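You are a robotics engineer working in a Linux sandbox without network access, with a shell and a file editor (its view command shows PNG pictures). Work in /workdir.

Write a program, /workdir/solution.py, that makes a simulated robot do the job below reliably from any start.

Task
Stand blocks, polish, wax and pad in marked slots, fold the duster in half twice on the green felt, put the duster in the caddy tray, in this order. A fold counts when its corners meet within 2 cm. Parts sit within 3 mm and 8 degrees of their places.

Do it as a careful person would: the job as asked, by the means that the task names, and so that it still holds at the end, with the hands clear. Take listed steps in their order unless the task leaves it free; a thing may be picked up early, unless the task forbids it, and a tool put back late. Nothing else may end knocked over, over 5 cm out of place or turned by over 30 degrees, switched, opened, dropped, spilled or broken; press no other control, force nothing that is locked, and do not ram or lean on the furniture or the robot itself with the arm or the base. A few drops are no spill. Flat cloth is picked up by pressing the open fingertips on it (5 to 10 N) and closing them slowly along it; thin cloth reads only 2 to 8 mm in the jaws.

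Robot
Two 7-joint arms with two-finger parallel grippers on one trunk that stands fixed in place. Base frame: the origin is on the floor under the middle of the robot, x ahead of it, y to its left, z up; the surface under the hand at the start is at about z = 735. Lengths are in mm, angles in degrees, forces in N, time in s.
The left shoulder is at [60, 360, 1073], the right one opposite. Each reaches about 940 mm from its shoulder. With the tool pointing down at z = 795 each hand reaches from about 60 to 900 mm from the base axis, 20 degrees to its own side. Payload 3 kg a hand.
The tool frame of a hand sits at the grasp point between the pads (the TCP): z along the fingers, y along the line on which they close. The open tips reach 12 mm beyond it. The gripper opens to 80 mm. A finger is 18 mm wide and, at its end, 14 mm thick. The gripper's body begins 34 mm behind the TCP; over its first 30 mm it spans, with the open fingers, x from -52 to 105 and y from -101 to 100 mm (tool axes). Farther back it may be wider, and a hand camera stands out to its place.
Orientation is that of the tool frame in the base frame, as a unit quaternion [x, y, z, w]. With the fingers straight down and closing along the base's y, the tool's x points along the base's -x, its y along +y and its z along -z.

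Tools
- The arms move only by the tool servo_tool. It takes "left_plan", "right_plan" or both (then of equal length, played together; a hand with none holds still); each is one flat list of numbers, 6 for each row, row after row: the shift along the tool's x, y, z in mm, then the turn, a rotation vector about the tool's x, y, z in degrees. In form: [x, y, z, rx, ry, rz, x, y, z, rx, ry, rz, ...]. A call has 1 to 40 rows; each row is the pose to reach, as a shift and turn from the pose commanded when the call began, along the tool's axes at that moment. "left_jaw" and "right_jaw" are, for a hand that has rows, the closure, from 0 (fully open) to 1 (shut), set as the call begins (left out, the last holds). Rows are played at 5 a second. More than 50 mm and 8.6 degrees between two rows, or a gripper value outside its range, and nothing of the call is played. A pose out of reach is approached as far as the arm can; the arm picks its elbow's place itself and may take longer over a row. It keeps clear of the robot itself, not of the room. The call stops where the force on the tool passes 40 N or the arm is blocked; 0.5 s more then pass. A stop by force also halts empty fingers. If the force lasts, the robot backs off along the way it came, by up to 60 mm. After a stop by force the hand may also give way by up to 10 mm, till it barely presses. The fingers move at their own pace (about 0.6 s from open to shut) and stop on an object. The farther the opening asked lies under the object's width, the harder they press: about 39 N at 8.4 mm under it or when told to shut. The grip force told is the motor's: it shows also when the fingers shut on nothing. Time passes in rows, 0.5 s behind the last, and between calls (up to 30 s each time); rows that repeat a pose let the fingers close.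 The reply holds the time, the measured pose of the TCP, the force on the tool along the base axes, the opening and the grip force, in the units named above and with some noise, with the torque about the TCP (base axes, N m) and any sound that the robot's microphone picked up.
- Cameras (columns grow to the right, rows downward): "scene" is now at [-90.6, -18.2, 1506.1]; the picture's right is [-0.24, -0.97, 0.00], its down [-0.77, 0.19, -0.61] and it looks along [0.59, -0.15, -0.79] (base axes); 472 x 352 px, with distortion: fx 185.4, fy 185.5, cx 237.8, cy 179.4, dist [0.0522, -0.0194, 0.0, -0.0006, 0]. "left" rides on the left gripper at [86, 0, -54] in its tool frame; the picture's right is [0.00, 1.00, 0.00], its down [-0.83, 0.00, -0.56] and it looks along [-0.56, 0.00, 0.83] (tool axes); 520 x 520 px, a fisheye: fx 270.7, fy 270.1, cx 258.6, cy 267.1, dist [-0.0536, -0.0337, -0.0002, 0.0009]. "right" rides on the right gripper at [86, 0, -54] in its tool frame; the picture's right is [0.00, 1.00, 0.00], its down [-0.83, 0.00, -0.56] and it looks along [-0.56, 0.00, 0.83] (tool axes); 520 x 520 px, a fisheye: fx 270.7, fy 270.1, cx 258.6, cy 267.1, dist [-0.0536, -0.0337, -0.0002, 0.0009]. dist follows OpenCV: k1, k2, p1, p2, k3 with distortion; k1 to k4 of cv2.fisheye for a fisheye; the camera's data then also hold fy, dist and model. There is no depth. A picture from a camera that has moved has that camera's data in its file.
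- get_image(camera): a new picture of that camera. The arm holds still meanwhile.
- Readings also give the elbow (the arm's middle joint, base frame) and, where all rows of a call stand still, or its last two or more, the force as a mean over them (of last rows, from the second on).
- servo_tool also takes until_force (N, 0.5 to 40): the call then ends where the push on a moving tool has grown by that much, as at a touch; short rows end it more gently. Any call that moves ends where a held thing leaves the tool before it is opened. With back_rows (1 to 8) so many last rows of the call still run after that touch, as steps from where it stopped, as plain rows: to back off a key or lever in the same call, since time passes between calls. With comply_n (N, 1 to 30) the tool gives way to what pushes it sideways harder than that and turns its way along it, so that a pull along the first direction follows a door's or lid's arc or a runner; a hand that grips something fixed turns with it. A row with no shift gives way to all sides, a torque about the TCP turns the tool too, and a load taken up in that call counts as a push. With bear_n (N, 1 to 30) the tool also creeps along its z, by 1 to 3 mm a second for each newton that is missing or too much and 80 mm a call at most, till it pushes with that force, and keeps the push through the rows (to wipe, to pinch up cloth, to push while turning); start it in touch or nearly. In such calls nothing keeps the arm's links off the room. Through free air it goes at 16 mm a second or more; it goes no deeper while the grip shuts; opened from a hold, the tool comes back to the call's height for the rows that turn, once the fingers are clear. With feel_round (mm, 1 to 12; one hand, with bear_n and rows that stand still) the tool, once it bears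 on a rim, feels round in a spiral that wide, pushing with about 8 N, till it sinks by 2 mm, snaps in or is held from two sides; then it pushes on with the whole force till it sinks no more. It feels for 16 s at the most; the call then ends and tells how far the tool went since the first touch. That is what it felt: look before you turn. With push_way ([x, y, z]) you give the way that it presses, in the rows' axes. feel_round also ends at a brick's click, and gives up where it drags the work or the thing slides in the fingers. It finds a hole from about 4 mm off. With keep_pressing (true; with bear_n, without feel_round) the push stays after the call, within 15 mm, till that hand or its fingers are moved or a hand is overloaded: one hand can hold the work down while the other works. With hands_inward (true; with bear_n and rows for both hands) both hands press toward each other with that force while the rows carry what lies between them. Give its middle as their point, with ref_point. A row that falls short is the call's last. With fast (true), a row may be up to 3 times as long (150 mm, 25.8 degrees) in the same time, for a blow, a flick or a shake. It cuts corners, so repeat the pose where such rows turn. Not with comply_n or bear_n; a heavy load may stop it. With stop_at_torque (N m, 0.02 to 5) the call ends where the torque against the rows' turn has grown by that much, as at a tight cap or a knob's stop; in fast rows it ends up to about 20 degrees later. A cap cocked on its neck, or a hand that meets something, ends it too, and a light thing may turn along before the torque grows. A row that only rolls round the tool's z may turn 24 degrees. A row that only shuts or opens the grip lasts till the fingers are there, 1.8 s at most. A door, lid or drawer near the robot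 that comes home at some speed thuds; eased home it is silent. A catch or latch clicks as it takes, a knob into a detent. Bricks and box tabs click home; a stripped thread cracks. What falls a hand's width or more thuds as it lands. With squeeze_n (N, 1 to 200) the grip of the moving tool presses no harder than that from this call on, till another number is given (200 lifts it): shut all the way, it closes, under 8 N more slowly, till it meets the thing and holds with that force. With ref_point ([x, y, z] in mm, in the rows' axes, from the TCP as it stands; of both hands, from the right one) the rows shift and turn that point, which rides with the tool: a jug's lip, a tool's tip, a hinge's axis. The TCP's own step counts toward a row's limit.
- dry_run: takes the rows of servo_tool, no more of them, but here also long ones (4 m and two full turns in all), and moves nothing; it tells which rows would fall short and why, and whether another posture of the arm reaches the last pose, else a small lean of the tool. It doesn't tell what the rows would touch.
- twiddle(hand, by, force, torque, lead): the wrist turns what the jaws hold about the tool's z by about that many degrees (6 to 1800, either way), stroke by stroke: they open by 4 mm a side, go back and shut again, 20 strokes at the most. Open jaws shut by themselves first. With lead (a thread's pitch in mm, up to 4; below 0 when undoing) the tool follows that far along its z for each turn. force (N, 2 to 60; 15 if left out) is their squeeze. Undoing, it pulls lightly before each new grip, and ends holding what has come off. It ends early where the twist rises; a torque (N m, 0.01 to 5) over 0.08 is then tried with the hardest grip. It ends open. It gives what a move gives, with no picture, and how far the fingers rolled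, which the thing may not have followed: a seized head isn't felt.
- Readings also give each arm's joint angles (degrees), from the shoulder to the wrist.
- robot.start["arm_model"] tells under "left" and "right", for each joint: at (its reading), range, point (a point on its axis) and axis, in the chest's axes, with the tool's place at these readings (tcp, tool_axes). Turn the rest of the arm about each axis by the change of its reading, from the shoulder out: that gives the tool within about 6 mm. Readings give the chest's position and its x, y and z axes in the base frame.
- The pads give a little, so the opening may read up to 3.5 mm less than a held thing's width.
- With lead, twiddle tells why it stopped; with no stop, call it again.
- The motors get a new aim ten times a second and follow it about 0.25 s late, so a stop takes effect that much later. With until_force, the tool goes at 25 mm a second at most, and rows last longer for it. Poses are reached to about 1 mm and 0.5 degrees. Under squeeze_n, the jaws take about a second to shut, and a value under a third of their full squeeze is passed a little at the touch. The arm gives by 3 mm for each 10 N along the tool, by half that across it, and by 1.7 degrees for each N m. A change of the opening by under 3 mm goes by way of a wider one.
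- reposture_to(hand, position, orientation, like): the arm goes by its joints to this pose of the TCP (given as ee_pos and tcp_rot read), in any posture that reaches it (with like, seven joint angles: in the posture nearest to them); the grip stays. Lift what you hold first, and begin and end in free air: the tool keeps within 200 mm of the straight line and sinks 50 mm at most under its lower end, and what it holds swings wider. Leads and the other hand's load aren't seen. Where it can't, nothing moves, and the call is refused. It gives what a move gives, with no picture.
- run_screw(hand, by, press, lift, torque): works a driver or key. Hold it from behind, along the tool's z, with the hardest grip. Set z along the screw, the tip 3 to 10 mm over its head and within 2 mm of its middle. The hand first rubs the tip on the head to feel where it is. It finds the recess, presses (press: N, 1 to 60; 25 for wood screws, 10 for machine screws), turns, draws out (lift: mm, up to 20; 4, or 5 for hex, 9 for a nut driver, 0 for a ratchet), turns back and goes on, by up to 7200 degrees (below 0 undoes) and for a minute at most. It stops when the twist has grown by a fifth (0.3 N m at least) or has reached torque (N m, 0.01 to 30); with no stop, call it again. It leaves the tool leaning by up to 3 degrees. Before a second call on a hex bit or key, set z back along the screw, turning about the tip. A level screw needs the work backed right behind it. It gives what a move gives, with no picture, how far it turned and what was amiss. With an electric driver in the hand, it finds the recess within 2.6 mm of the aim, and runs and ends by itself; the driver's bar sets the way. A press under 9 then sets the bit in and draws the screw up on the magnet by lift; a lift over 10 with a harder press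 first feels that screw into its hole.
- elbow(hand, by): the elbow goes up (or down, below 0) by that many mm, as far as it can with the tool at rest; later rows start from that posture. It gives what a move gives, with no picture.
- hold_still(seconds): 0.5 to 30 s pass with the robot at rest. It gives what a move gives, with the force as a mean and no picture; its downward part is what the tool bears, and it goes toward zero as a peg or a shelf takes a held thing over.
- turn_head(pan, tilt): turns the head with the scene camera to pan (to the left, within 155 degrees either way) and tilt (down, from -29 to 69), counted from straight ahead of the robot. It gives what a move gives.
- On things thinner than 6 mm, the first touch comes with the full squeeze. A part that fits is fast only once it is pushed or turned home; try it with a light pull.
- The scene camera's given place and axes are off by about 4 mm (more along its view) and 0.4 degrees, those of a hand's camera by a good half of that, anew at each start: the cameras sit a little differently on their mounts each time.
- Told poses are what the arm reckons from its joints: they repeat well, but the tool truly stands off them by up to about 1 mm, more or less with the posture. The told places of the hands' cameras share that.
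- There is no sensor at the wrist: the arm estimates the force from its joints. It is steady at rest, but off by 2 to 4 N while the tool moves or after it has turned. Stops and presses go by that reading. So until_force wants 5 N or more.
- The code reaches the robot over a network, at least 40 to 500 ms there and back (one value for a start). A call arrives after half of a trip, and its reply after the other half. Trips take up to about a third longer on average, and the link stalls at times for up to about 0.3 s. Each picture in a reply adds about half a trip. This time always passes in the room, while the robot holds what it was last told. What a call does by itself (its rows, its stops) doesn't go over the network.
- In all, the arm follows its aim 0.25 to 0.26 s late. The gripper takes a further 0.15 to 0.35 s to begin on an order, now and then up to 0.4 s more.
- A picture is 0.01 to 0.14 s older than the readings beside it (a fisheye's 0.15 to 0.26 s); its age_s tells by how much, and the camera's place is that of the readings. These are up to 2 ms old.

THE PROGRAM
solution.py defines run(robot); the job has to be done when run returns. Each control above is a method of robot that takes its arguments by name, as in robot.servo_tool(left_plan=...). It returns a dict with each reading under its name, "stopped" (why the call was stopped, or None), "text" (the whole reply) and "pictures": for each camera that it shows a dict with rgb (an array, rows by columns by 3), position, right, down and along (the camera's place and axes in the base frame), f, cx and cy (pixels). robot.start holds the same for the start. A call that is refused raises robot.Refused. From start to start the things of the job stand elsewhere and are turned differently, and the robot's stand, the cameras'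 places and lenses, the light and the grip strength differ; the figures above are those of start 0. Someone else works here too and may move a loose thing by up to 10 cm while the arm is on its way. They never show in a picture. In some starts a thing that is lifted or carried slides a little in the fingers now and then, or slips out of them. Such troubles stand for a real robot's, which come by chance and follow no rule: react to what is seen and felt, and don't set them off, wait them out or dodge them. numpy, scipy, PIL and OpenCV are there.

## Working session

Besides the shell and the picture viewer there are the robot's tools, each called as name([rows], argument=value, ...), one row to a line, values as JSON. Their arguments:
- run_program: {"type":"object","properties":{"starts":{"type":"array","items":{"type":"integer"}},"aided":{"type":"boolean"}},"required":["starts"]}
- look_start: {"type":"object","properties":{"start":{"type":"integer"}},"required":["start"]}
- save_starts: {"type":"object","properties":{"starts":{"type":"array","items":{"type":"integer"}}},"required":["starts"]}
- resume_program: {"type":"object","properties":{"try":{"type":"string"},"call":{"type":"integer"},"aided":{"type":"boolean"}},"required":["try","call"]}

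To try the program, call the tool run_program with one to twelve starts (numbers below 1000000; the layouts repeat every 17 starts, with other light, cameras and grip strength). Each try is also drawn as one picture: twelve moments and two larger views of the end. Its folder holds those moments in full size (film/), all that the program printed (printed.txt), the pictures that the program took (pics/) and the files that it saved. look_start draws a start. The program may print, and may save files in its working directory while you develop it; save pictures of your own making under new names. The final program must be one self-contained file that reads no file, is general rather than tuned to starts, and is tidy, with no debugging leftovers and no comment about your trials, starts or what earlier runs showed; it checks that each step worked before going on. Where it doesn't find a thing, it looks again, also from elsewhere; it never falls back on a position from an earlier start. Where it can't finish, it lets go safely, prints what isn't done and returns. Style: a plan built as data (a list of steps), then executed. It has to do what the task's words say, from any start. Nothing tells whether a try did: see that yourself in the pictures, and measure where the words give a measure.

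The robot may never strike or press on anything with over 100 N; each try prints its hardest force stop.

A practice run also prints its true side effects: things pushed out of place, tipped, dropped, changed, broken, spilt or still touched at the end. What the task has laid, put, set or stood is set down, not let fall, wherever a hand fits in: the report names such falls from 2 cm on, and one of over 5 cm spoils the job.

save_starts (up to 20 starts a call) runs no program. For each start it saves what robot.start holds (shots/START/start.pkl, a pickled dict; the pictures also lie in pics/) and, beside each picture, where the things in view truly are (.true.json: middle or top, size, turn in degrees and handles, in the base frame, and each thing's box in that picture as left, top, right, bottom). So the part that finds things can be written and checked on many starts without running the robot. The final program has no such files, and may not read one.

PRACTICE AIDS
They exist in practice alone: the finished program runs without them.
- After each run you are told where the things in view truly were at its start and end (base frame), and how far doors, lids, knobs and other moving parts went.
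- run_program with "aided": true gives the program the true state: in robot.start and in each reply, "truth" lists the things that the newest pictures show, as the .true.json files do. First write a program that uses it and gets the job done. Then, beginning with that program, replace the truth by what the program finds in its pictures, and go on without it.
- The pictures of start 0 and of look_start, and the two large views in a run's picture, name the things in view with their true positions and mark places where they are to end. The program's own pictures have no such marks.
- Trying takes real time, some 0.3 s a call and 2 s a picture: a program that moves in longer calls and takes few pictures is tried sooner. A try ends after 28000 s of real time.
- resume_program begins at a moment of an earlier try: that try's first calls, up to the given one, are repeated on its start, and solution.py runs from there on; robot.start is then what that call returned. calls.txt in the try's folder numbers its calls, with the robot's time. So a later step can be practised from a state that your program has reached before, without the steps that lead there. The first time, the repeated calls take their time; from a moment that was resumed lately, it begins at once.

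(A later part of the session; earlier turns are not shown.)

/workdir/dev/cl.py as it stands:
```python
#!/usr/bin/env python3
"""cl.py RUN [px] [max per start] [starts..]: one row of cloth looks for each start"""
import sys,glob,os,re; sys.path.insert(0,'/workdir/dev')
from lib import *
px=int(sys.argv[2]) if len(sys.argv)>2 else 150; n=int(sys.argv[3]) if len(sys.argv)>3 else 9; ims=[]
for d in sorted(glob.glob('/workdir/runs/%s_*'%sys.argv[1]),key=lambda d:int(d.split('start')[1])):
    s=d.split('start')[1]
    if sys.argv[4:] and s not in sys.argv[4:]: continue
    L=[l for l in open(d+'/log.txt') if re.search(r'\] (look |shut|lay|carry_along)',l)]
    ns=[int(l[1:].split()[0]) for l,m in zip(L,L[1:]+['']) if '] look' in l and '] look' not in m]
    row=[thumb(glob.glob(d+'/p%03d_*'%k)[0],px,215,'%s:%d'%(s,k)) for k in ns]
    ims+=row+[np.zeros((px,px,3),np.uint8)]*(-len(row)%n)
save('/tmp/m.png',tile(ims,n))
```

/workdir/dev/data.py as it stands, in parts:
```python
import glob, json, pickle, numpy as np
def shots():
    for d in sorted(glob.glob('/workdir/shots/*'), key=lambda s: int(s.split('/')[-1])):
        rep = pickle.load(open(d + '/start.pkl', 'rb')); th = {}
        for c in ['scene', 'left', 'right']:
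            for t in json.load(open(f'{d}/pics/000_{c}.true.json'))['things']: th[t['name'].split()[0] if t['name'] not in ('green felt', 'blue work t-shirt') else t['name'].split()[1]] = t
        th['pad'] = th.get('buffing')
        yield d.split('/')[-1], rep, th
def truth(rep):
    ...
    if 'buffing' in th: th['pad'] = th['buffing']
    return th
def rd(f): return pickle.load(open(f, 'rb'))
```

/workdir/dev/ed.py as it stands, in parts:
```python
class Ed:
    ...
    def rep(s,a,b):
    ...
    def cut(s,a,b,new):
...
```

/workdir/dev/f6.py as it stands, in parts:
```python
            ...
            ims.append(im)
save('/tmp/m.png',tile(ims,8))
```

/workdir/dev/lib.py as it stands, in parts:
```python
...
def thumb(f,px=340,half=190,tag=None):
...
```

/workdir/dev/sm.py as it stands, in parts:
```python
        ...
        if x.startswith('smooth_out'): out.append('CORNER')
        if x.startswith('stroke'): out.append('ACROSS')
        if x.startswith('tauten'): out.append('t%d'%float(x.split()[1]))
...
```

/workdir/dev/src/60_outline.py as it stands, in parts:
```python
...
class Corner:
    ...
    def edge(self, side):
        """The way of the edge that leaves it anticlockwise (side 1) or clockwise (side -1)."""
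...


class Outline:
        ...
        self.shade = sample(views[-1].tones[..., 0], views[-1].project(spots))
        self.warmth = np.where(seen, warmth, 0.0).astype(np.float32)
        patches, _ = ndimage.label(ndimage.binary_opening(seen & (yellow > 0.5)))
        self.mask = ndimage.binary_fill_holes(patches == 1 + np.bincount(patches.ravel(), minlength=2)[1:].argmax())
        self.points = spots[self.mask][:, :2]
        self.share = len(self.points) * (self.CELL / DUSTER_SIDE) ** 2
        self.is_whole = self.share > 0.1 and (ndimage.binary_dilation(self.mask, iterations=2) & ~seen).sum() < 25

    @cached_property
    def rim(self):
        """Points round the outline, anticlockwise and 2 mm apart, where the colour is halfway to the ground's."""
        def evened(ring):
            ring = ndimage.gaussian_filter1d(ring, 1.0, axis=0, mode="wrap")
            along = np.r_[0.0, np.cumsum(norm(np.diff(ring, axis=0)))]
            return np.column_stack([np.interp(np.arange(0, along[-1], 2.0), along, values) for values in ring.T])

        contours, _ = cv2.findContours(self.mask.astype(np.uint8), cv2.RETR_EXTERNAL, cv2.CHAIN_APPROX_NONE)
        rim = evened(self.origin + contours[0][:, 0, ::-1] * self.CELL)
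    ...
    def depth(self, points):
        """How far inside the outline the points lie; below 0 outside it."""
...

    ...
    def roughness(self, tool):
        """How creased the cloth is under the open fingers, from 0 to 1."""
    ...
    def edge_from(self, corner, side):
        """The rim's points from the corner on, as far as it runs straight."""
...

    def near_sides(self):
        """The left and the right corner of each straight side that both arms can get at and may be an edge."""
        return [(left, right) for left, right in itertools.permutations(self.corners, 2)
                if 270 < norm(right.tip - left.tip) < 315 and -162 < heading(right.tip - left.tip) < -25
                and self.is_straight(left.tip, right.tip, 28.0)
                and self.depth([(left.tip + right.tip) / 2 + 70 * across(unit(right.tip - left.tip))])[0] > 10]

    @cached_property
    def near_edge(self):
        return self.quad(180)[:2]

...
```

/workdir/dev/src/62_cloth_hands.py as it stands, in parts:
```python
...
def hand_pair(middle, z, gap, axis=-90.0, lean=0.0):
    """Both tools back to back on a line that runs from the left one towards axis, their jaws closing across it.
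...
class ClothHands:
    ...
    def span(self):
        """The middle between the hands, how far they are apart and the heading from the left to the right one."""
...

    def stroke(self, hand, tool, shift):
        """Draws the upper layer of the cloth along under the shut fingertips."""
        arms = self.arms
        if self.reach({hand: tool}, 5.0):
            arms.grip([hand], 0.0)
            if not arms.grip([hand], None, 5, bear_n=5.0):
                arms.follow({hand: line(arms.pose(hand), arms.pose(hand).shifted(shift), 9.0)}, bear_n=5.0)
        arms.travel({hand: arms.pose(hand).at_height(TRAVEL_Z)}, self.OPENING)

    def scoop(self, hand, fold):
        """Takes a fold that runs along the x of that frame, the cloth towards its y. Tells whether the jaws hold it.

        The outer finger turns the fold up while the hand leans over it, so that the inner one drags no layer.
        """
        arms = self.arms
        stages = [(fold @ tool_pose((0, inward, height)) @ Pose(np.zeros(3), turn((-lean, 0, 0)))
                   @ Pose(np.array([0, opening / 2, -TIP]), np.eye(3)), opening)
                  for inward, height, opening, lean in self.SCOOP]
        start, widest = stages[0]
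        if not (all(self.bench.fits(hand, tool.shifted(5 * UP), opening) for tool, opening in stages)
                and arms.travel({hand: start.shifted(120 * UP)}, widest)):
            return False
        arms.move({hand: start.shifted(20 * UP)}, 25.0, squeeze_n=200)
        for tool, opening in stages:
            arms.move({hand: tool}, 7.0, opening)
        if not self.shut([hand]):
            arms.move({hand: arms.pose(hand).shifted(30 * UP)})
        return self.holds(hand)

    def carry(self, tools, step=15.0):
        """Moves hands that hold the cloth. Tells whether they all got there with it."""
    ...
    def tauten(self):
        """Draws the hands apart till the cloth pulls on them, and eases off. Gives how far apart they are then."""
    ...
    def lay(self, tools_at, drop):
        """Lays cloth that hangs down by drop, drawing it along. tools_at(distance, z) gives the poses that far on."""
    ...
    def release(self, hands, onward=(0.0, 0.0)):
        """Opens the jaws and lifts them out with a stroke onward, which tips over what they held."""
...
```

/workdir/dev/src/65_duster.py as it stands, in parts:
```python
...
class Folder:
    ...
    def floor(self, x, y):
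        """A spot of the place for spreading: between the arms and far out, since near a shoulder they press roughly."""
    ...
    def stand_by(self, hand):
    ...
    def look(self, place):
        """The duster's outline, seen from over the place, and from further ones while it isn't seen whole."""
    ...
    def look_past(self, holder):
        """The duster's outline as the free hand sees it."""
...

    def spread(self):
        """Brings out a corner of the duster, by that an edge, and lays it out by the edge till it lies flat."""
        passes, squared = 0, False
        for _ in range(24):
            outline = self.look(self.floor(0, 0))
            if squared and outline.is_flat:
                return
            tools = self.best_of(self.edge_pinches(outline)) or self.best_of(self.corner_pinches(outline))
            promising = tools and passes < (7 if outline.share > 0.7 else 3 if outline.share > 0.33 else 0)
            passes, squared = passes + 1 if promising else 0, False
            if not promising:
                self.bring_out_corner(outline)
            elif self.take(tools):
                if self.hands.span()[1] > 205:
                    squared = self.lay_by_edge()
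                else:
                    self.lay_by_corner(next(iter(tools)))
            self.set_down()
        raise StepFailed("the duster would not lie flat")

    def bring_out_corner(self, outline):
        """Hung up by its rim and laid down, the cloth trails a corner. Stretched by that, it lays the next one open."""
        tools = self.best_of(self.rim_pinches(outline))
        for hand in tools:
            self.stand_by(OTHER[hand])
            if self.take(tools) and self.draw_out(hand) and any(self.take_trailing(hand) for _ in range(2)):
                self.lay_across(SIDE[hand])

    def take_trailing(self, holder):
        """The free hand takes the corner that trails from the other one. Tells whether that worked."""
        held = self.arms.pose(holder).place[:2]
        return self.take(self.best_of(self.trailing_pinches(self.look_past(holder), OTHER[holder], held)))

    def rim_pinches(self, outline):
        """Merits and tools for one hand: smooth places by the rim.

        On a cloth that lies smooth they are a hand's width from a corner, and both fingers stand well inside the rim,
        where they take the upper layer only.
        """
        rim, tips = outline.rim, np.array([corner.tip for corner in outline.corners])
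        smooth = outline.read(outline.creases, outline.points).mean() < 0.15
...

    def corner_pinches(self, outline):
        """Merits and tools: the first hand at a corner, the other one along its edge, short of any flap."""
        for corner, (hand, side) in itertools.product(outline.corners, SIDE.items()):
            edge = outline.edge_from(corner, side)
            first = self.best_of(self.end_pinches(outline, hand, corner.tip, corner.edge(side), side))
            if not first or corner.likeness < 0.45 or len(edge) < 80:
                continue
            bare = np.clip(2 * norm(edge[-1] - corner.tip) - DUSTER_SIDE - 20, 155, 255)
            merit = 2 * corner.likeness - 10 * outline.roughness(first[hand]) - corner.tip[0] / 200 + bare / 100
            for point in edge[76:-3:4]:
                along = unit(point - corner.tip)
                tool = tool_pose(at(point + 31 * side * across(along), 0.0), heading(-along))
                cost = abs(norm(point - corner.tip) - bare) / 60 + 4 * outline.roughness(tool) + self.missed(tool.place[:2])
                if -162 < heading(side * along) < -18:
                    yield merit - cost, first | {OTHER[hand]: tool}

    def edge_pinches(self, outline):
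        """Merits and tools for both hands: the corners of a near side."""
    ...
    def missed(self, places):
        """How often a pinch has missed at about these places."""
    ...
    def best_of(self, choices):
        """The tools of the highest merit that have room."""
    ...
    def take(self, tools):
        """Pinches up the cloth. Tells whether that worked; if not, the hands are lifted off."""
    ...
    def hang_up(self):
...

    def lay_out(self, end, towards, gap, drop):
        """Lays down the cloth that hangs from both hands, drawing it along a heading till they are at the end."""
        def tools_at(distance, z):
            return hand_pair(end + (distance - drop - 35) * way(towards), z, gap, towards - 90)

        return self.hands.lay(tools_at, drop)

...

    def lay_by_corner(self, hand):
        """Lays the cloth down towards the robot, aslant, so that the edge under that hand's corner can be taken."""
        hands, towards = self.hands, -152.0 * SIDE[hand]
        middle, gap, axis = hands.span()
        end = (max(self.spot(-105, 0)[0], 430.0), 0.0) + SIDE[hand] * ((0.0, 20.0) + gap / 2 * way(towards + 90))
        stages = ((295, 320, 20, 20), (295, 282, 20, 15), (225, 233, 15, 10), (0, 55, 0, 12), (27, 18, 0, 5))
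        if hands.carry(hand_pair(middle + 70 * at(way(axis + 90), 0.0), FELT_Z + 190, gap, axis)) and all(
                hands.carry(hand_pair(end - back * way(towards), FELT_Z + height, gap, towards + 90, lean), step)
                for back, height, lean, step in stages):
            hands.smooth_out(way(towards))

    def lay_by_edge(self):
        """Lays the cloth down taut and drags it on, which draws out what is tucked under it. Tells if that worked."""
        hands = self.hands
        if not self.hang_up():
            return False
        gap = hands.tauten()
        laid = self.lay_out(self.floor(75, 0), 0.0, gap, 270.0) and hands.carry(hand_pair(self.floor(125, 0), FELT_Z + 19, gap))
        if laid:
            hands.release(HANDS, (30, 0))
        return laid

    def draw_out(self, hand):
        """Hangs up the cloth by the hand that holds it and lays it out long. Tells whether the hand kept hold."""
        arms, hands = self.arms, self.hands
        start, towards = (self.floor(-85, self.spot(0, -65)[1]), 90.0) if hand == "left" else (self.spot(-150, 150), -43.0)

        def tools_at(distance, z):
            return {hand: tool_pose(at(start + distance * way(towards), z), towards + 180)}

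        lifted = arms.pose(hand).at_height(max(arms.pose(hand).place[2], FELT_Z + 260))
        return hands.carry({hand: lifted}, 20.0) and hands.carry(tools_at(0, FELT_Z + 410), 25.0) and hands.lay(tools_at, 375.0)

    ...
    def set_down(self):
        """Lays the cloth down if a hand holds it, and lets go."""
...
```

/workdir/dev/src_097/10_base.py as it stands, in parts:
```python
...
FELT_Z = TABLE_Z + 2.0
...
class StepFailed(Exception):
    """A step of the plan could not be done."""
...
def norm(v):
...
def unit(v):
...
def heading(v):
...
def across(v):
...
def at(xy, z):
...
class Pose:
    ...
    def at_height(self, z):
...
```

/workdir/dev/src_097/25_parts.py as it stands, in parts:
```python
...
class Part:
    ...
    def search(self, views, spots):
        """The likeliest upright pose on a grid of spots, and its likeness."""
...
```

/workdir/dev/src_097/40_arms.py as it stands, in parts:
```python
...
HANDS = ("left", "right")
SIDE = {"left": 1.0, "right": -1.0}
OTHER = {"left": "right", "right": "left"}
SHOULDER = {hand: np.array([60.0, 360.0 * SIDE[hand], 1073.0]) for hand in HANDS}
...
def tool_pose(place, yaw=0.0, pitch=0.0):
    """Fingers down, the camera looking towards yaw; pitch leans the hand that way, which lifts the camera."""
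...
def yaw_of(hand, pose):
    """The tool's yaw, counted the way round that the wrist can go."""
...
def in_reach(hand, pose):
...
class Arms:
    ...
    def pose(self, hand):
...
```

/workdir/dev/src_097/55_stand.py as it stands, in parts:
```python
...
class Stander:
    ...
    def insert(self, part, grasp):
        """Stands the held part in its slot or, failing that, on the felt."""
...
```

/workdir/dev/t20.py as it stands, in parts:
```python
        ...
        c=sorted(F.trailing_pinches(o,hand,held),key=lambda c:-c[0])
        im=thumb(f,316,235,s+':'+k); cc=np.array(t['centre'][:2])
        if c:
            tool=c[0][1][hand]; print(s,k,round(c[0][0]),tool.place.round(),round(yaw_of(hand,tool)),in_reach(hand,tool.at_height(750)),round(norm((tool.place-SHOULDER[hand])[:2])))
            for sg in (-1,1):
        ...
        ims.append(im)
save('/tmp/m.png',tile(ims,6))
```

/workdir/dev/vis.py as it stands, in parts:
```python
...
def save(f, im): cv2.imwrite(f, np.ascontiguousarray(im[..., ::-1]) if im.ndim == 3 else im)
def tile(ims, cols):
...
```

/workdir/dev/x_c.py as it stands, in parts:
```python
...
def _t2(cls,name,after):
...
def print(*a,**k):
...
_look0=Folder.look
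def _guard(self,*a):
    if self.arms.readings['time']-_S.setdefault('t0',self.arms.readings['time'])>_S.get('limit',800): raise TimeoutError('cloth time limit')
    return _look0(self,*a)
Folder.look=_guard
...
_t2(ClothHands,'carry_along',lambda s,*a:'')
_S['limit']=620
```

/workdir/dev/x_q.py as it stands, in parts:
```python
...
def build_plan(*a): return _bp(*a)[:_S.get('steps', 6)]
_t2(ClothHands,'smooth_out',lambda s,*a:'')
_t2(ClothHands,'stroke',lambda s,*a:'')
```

```bash
cd /workdir/dev; ./sm.py 099; ./cl.py 099 190 10
```

```text
099_start86 464s w1080: FORCE@24 FORCE@61 FORCE@74 PARTS@76(190s) stop@78 j2.1 j1.8 ACROSS j1.8 j2.1 ACROSS j2.1/2.3 CORNER CRASH@191 !@191 CRASH TimeoutError('cloth time limit') (2371, '_gu<86 82 130 186 267 220|227 39 293 190 >
099_start87 494s w1189: stop@39 PARTS@57(138s) j2.0 j2.0 ACROSS j2.0 j0.0 j2.0 ACROSS j2.0 j0.0 j1.7 ACROSS CRASH@213 !@213 CRASH TimeoutError('cloth time limit') (2371, '_gu<144 320 187 91 68 256|260 101 90 304 >
099_start88 446s w961: PARTS@64(181s) j3.2 j1.6 ACROSS j2.0 j2.0 ACROSS meet@159 CRASH@164 !@164 CRASH TimeoutError('cloth time limit') (2371, '_gu<253 169 89 197 335 253|212 325 101 252 >
099_start89 480s w1082: FORCE@24 FORCE@45 FORCE@54 slip@60 FORCE@66 stop@69 FORCE@72 PARTS@74(198s) stop@76 j2.2 j1.9 slip@114 ACROSS j1.9 j1.9 ACROSS j1.9/1.9 CORNER CRASH@189 !@189 CRASH TimeoutError('cloth time limit') (2371, '_gu<153 306 195 247 184 95|196 188 301 226 >
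099_start90 529s w1175: reach@9 reach@10 reach@12 reach@13 reach@15 reach@17 reach@21 reach@22 reach@24 reach@25 reach@27 reach@31 reach@32 reach@34 reach@35 reach@37 reach@41 reach@42 reach@44 reach@45 reach@47 FORCE@68 FORCE@74 FORCE@80 stop@83 FORCE@93 PARTS@95(244s) j2.0 FORCE@115 stop@116 j2.0 ACROSS j2.0 j2.0 ACROSS j2.0/2.2 CORNER CRASH@213 !@213 CRASH TimeoutError('cloth time limit') (2371, '_gu<191 263 202 208 23 219|250 290 59 249 >
099_start91 515s w1115: reach@51 reach@52 reach@54 reach@55 reach@57 reach@59 reach@63 reach@64 reach@66 reach@67 reach@69 reach@71 FORCE@78 PARTS@80(204s) stop@82 j3.1 j2.0 ACROSS j2.0 j0.8 j0.0 j1.6 ACROSS j0.0/2.0 j2.0 t244 CRASH@226 !@226 CRASH TimeoutError('cloth time limit') (2371, '_gu<281 270 135 257 383 273|285 251 302 195 >
099_start92 458s w1038: FORCE@38 FORCE@54 stop@57 PARTS@63(172s) j6.6 j5.3 j3.2 j2.2 ACROSS slip@145 j1.9 j1.9 ACROSS CRASH@178 !@178 CRASH TimeoutError('cloth time limit') (2371, '_gu<83 103 185 192 275 99|286 155 275 56 >
099_start93 526s w1217: reach@9 reach@10 reach@12 reach@16 reach@17 reach@19 reach@20 reach@22 reach@26 reach@27 reach@29 reach@30 reach@32 reach@36 reach@37 reach@39 reach@40 reach@42 FORCE@70 stop@73 FORCE@74 stop@75 PARTS@93(232s) j10.5 j3.0 j1.9 ACROSS j1.9 slip@175 j3.8 ACROSS j1.9 CRASH@216 !@216 CRASH TimeoutError('cloth time limit') (2371, '_gu<76 214 167 178 134 38|277 106 215 23 >
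099_start94 519s w1157: reach@9 reach@10 reach@12 reach@13 reach@15 reach@17 reach@21 reach@22 reach@24 reach@25 reach@27 reach@29 reach@33 reach@34 reach@36 reach@37 reach@39 reach@41 reach@45 reach@46 reach@48 reach@49 reach@51 reach@53 FORCE@72 FORCE@74 stop@77 FORCE@101 PARTS@103(264s) slip@117 j4.1 j1.9 ACROSS j1.9 j10.3 slip@185 j1.9 ACROSS CRASH@215 !@215 CRASH TimeoutError('cloth time limit') (2371, '_gu<254 108 154 102 240 145|293 140 298 0 >
099_start95 377s w820: FORCE@45 FORCE@54 FORCE@67 PARTS@69(177s) stop@73 j2.0 j5.1 j2.3 ACROSS j2.0/0.0 j1.6 t227 FLAT@162
```

View /tmp/m.png

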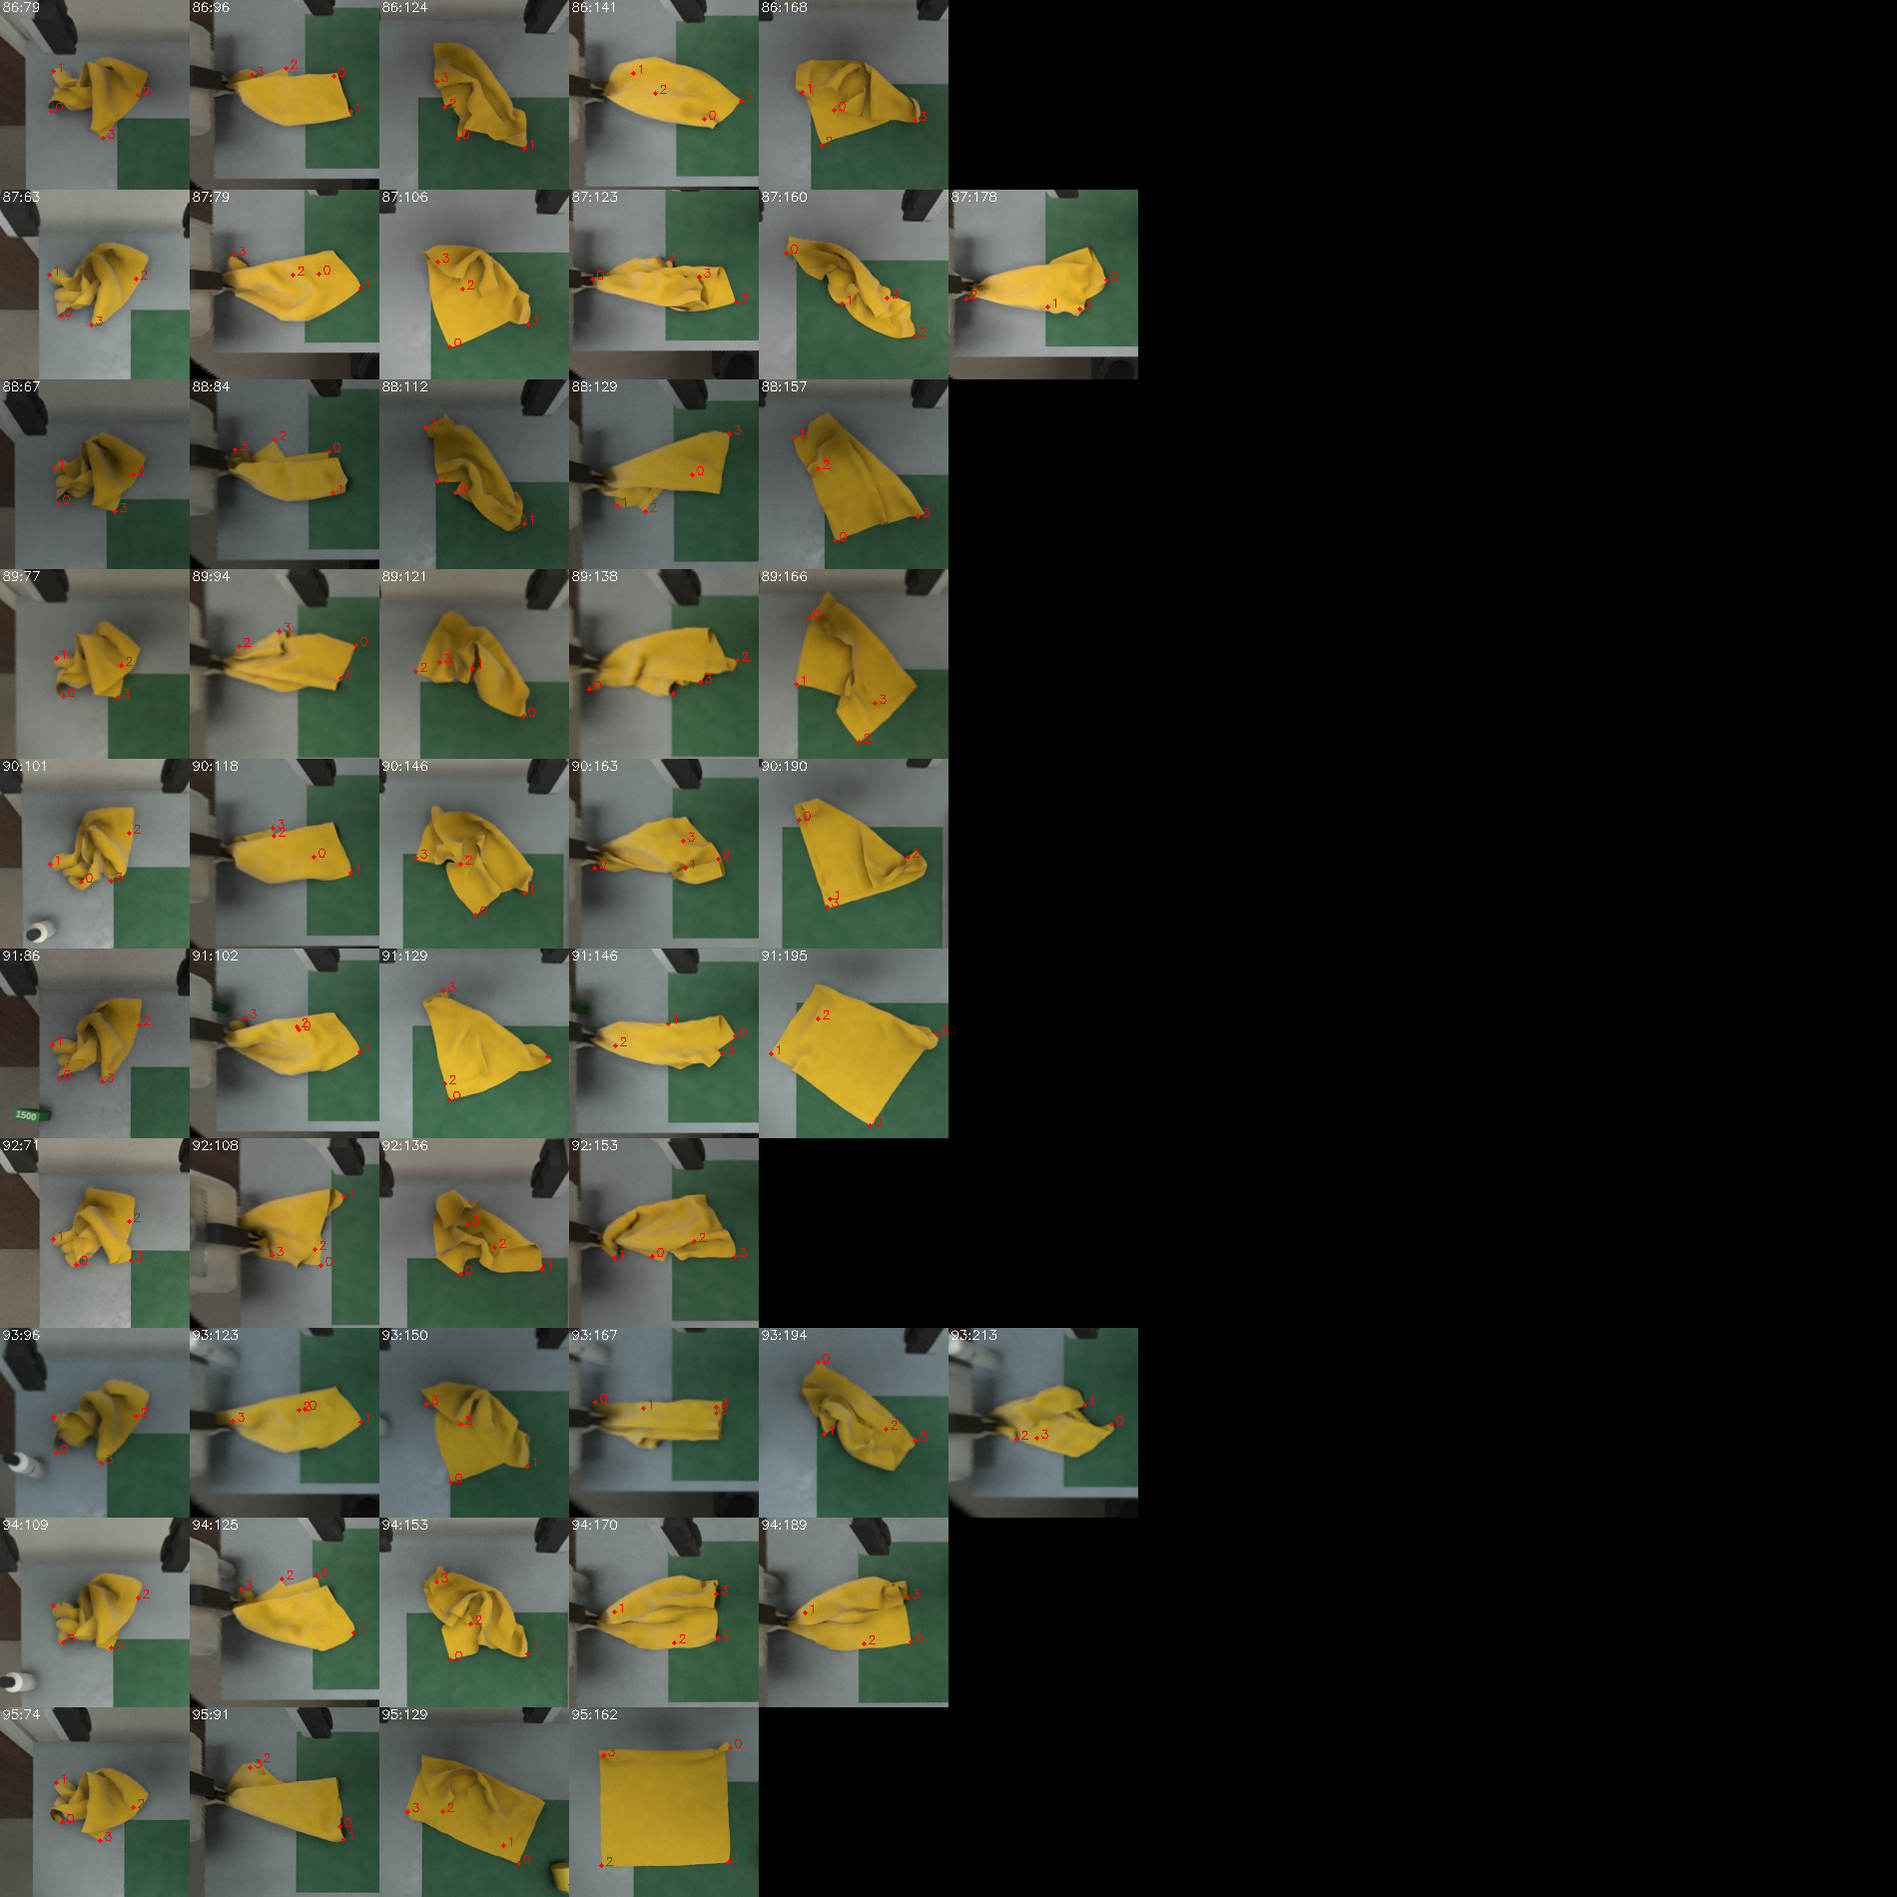

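```bash
cd /workdir/dev; ls ../runs/099_start86/film; python3 - <<'E'
from vis import *
import glob,cv2
ims=[]
for s in (86,89,90,91):
    fs=sorted(glob.glob('/workdir/runs/099_start%d/film/*'%s))
    im=cv2.imread(fs[-1])[...,::-1]; print(im.shape); ims.append(cv2.resize(im,(640,int(640*im.shape[0]/im.shape[1]))))
save('/tmp/m.png',tile(ims,2))
E
for a in 87:106 91:129 93:150 90:146 88:157; do grep -A1 "^\[${a#*:} .*look" ../runs/099_start${a%:*}/log.txt | tail -1| cut -c1-160; done; grep "meet" ../runs/099_start88/log.txt | cut -c1-400
```

```text
00_0s.png
01_22s.png
02_47s.png
03_72s.png
04_100s.png
05_122s.png
06_151s.png
07_189s.png
08_229s.png
09_306s.png
10_381s.png
11_464s.png
(400, 640, 3)
(400, 640, 3)
(400, 640, 3)
(400, 640, 3)
[106 254s w457]    (586,-143)a73/0.4 (649,-142)a152/0.0 (749,92)a103/0.7 (529,35)a93/1.0 sides [188.  64. 256. 227.] [] 
[129 320s w554]    (614,-194)a67/0.5 (774,50)a129/0.0 (750,102)a93/0.8 (528,42)a92/1.0 sides [253. 293.  57. 229.] [] 
[150 360s w714]    (576,-149)a79/0.7 (639,-153)a129/0.0 (748,95)a69/0.6 (538,24)a89/1.0 sides [177.  63. 272. 222.] [] 
[146 365s w667]    (614,-152)a111/0.6 (656,-169)a121/0.2 (803,60)a62/0.3 (683,100)a82/1.0 (555,-36)a91/1.0 sides [167. 273. 127. 188.] [] 
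[157 424s w942]    (606,-199)a69/0.6 (843,23)a101/0.8 (778,101)a101/0.8 (545,4)a86/1.0 sides [212. 325. 101. 252.] [] 
[159 432s w949]    stop: row 2 (left hand): the arm was blocked (arm near the other arm) ['left hand out of reach, approached as far as the arm can: row 2 (row 2: the arm would meet the other arm; short by 13.0 mm and 0.0 degrees)', 'right hand out of reach, approached as far as the arm can: row 2 (row 2: the arm would meet the other arm; short by 13.0 mm and 0.0 degrees)'] [753.  50. 866.] 44.0/0
```

View /tmp/m.png

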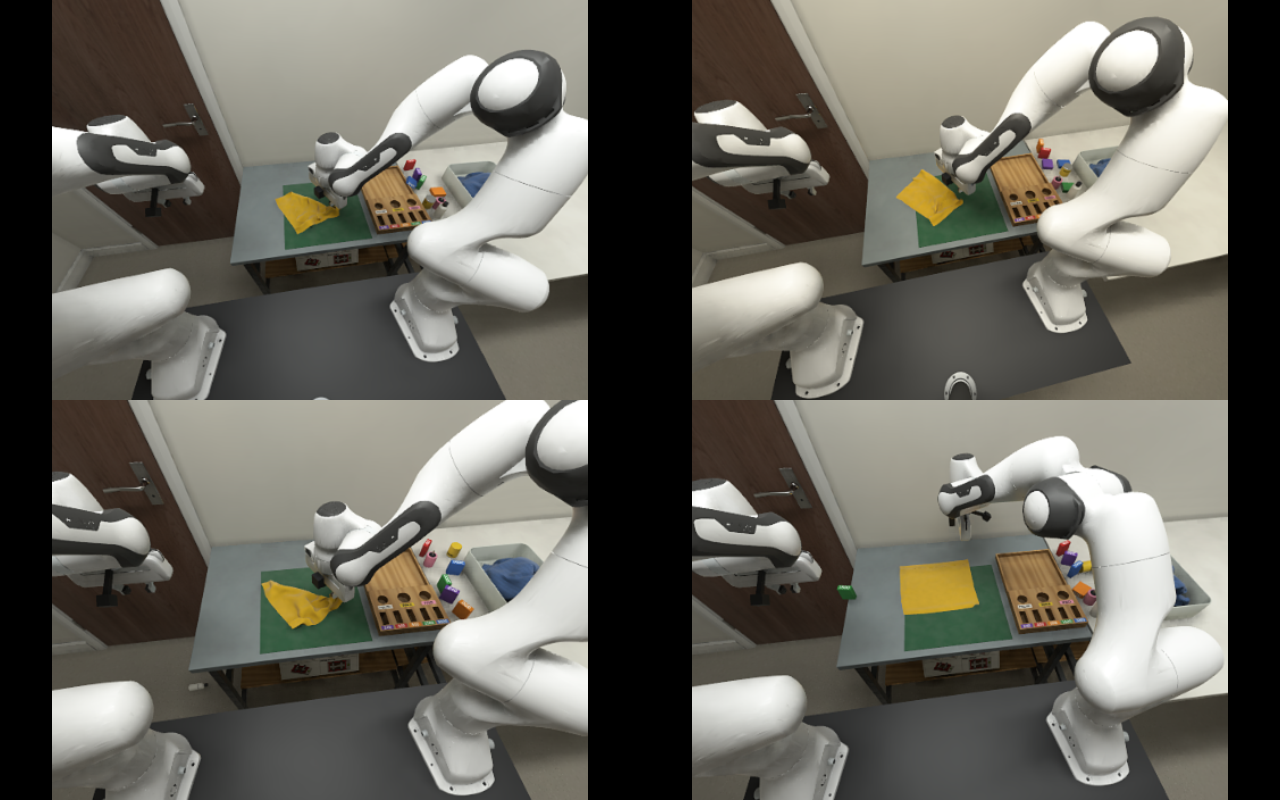

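```bash
cd /workdir/dev; cat > t23.py <<'E'
"""pairs: (trailing look with the pinch that followed, next look)"""
import sys,glob,re; sys.path.insert(0,'/workdir/dev')
from lib import *
ims=[]; px=int(sys.argv[1]); cols=int(sys.argv[2]); lo=float(sys.argv[3])
for run in sys.argv[4:]:
  for d in sorted(glob.glob('/workdir/runs/%s_*'%run)):
    L=[l for l in open(d+'/log.txt') if re.search(r'\] (look |shut|>> Done: spread)',l)]
    ev=[]
    for l,m in zip(L,L[1:]+['']):
        if 'Done' in l: break
        k='look' if '] look' in l else 'shut'
        if ('] '+k) not in m: ev.append((k,int(l[1:].split()[0]),l))
    for a,b,c in zip(ev,ev[1:],ev[2:]):
        if a[0]!='look': continue
        f=glob.glob(d+'/p%03d_*'%a[1])[0]; r=rd(f)
        if min(r['left_width'],r['right_width'])>15: continue
        p=np.array([float(x) for x in re.findall(r'array\(\[([^\]]*)\]',b[2])[0].split(',')])
        t=truth(r)['duster']; C=np.array(t['own_corners']); h=np.array(r['left_ee_pos' if r['left_width']<15 else 'right_ee_pos'])
        dd=norm((C-p)[:,:2]).min()
        if dd<lo: continue
        im=thumb(f,px,215,'%s:%d a%d b%d'%(d.split('start')[1],a[1],norm((C-h)[:,:2]).min(),dd))
        cv2.circle(im,tuple(int(x) for x in ((215-(p[:2]-t['centre'][:2]))/430*px)[::-1]),4,(0,0,255),-1)
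        ims+=[im,thumb(glob.glob(d+'/p%03d_*'%c[1])[0],px,215,str(c[1]))]
print(len(ims)//2); save('/tmp/m.png',tile(ims,cols))
E
python3 t23.py 160 12 0 080 082
```

```text
33
```

View /tmp/m.png

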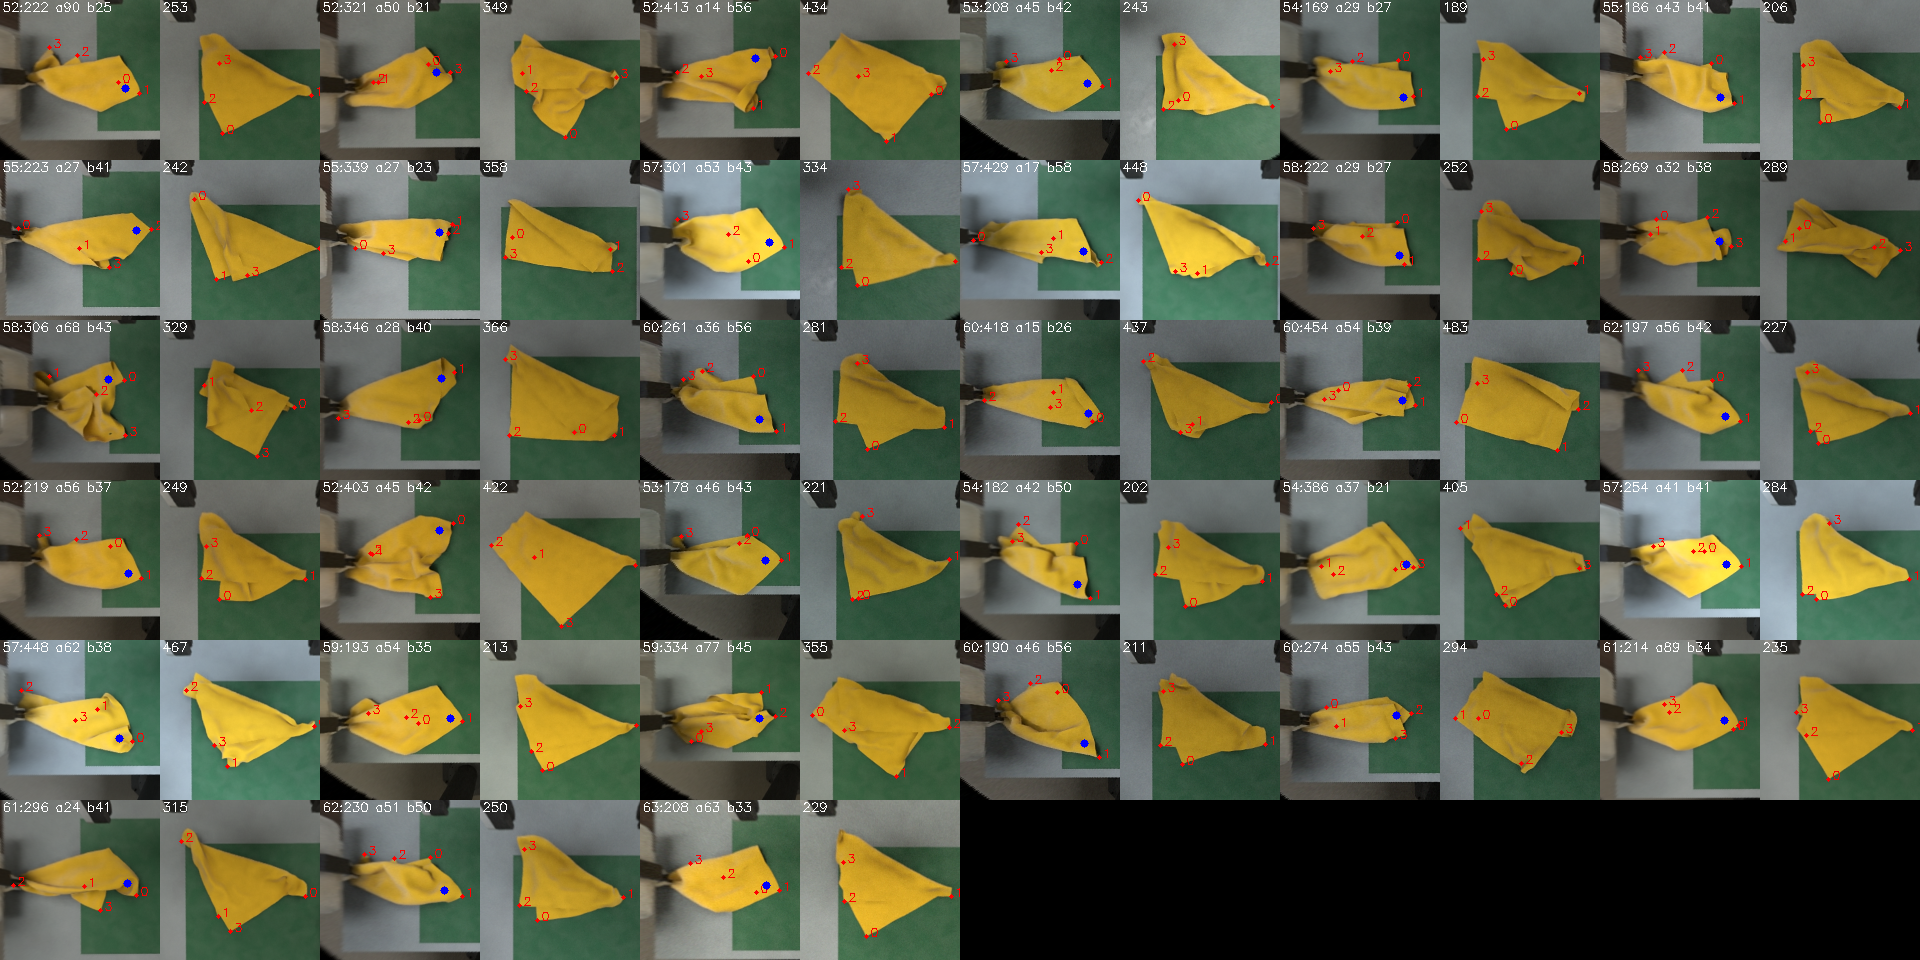

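```bash
cd /workdir/dev; python3 - <<'E'
from ed import Ed
e=Ed('src/65_duster.py')
e.cut('    def spread','    def corner_pinches','''    def spread(self):
        """Brings out an edge of the duster and lays it out by that till it lies flat."""
        passes, squared = 0, False
        for _ in range(24):
            outline = self.look(self.floor(0, 0))
            if squared and outline.is_flat:
                return
            tools = self.best_of(self.edge_pinches(outline)) or self.best_of(self.corner_pinches(outline))
            promising = tools and passes < (7 if outline.share > 0.7 else 3)
            passes, squared = passes + 1 if promising else 0, False
            if not promising:
                self.bring_out_edge(outline)
            elif self.take(tools):
                if self.hands.span()[1] > 205:
                    squared = self.hang_up() and self.lay_out(self.hands.tauten())
                else:
                    self.lay_by_corner(next(iter(tools)))
            self.set_down()
        raise StepFailed("the duster would not lie flat")

    def bring_out_edge(self, outline):
        """Hung up and laid down, the cloth trails a corner. Stretched by one edge of that, it lays the other one bare."""
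        tools = self.best_of(self.tip_pinches(outline)) or self.best_of(self.rim_pinches(outline))
        for hand in tools:
            self.stand_by(OTHER[hand])
            if self.take(tools) and self.draw_out(hand) and any(self.take_trailing(hand) for _ in range(2)) and self.hang_up():
                self.lay_out(self.hands.span()[1] + 12.0)

    def take_trailing(self, holder):
        """The free hand takes an edge that trails from the other one. Tells whether that worked."""
        held = self.arms.pose(holder).place[:2]
        return self.take(self.best_of(self.trailing_pinches(self.look_past(holder), OTHER[holder], held)))

    def tip_pinches(self, outline):
        """Merits and tools for the left hand: the tips that stand far out, where no other part of the cloth lies."""
        for corner in outline.corners:
            place = corner.tip + np.interp(corner.angle, (45, 120), (45, 25)) * corner.inward
            radius = norm(corner.tip - outline.points.mean(0))
            if radius > 145:
                merit = radius + place[0] / 3 - 60 * self.missed(place)
                yield merit, {"left": tool_pose(at(place, 0.0), heading(corner.inward))}

    def rim_pinches(self, outline):
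        """Merits and tools for one hand: smooth places by the rim."""
        rim = outline.rim
        for point, inward in zip(rim[::4], across(unit(np.roll(rim, -14, 0) - np.roll(rim, 14, 0)))[::4]):
            tool = tool_pose(at(point + 19 * inward, 0.0), heading(inward))
            footing = min(*outline.depth(tool([(0, y, 0) for y in range(-35, 36, 5)])), 10)
            merit = footing / 10 - 4 * outline.roughness(tool) - point[0] / 150 - self.missed(tool.place[:2])
            yield from ((merit, {"left": tool}), (merit - 0.5, {"right": tool}))

    def trailing_pinches(self, outline, hand, held):
        """Merits and tools for the hand: well along an edge, best the far one, of the corner that trails farthest.

        What runs towards the place where the cloth is held is a fold and no edge.
        """
        for corner, side in itertools.product(outline.corners, (1, -1)):
            for point in outline.edge_from(corner, side)[12:-9][:55:3]:
                along = unit(point - corner.tip)
                place = point + 13 * side * across(along)
                merit = (2 * norm(corner.tip - held) + 30 * corner.likeness + norm(point - corner.tip)
                         - 12 * side * SIDE[hand] - 40 * self.missed(place))
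                if norm(place - held) > 175 and along @ unit(held - corner.tip) < 0.9:
                    yield merit, {hand: tool_pose(at(place, 0.0), heading(side * across(along)))}

''')
e.rep("if not first or corner.likeness < 0.45 or len(edge) < 80:","if not first or corner.likeness < 0.45 or len(edge) < 80 or outline.share < 0.5:")
e.cut('    def lay_out','    def lay_by_corner','''    def lay_out(self, gap):
        """Lays down the cloth that hangs from both hands and drags it on, which draws out what is tucked under it.

        Tells whether the hands kept hold.
        """
        def tools_at(distance, z):
            return hand_pair(self.floor(distance - 230, 10), z, gap)

        laid = self.hands.lay(tools_at, 270.0) and self.hands.carry(tools_at(355, FELT_Z + 19))
        if laid:
            self.hands.release(HANDS, (30, 0))
        return laid

''')
e.cut('    def lay_by_edge','    def draw_out','')
Ed('src/62_cloth_hands.py').cut('    def stroke','    def scoop','')
Ed('src/60_outline.py').cut('    def near_sides','    @cached_property\n    def near_edge','''    def near_sides(self):
        """The left and the right corner of each side that may be a whole edge and that both arms can get at."""
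        for left, right in itertools.permutations(self.corners, 2):
            side = right.tip - left.tip
            if (270 < norm(side) < 315 and -162 < heading(side) < -20
                    and min(left.edge(1) @ unit(side), -right.edge(-1) @ unit(side)) > 0.88
                    and self.depth(np.linspace(left.tip, right.tip, 30)).min() > -25):
                yield left, right

''')
Ed('x_q.py').rep("_t2(ClothHands,'stroke',lambda s,*a:'')\n","")
Ed('x_c.py').rep('''    if self.arms.readings['time']-_S.setdefault('t0',self.arms.readings['time'])>_S.get('limit',800): raise TimeoutError('cloth time limit')
    return _look0(self,*a)''','''    late=self.arms.readings['time']-_S.setdefault('t0',self.arms.readings['time'])>_S.get('limit',800); o=_look0(self,*a)
    if late and _sys._getframe(1).f_code.co_name=='spread' and not o.is_flat: raise TimeoutError('cloth time limit')
    return o''').rep("_S['limit']=620","_S['limit']=620\n_t2(ClothHands,'smooth_out',lambda s,*a:'')\n_t2(Folder,'bring_out_edge',lambda s,*a:'')")
Ed('x_q.py').rep("_t2(ClothHands,'smooth_out',lambda s,*a:'')\n","")
Ed('sm.py').rep("x.startswith('stroke')","x.startswith('bring_out')")
Ed('t20.py').rep("im=thumb(f,316,235,s+':'+k)","im=thumb(f,236,235,s+':'+k)").rep("470*315","470*235").rep("tile(ims,6)","tile(ims,8)").rep("; print(s,k,round(c[0][0]),tool.place.round(),round(yaw_of(hand,tool)),in_reach(hand,tool.at_height(750)),round(norm((tool.place-SHOULDER[hand])[:2])))","; print('b%d y%d %s'%(norm((C-tool.place)[:,:2])[norm(C[:,:2]-held).argmax()],yaw_of(hand,tool),'' if in_reach(hand,tool.at_height(750)) and norm((tool.place-SHOULDER[hand])[:2])>455 else 'NO'),end='| ')")
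E
python3 t20.py 099 86:96,141 87:79,123,178 88:84,129 89:94,138 90:118,163 91:102,146 92:108,153 93:123,167,213 94:125,170 95:91
```

```text
b73 y108 | b104 y142 | b117 y34 | b62 y108 | b61 y114 | b43 y98 | b118 y81 | b80 y161 | b48 y120 | b100 y108 | b14 y104 | b91 y125 | b38 y121 | b35 y58 | b39 y97 | b77 y124 | b8 y83 | b132 y156 | b107 y121 | b85 y88 | b120 y94 | 
```

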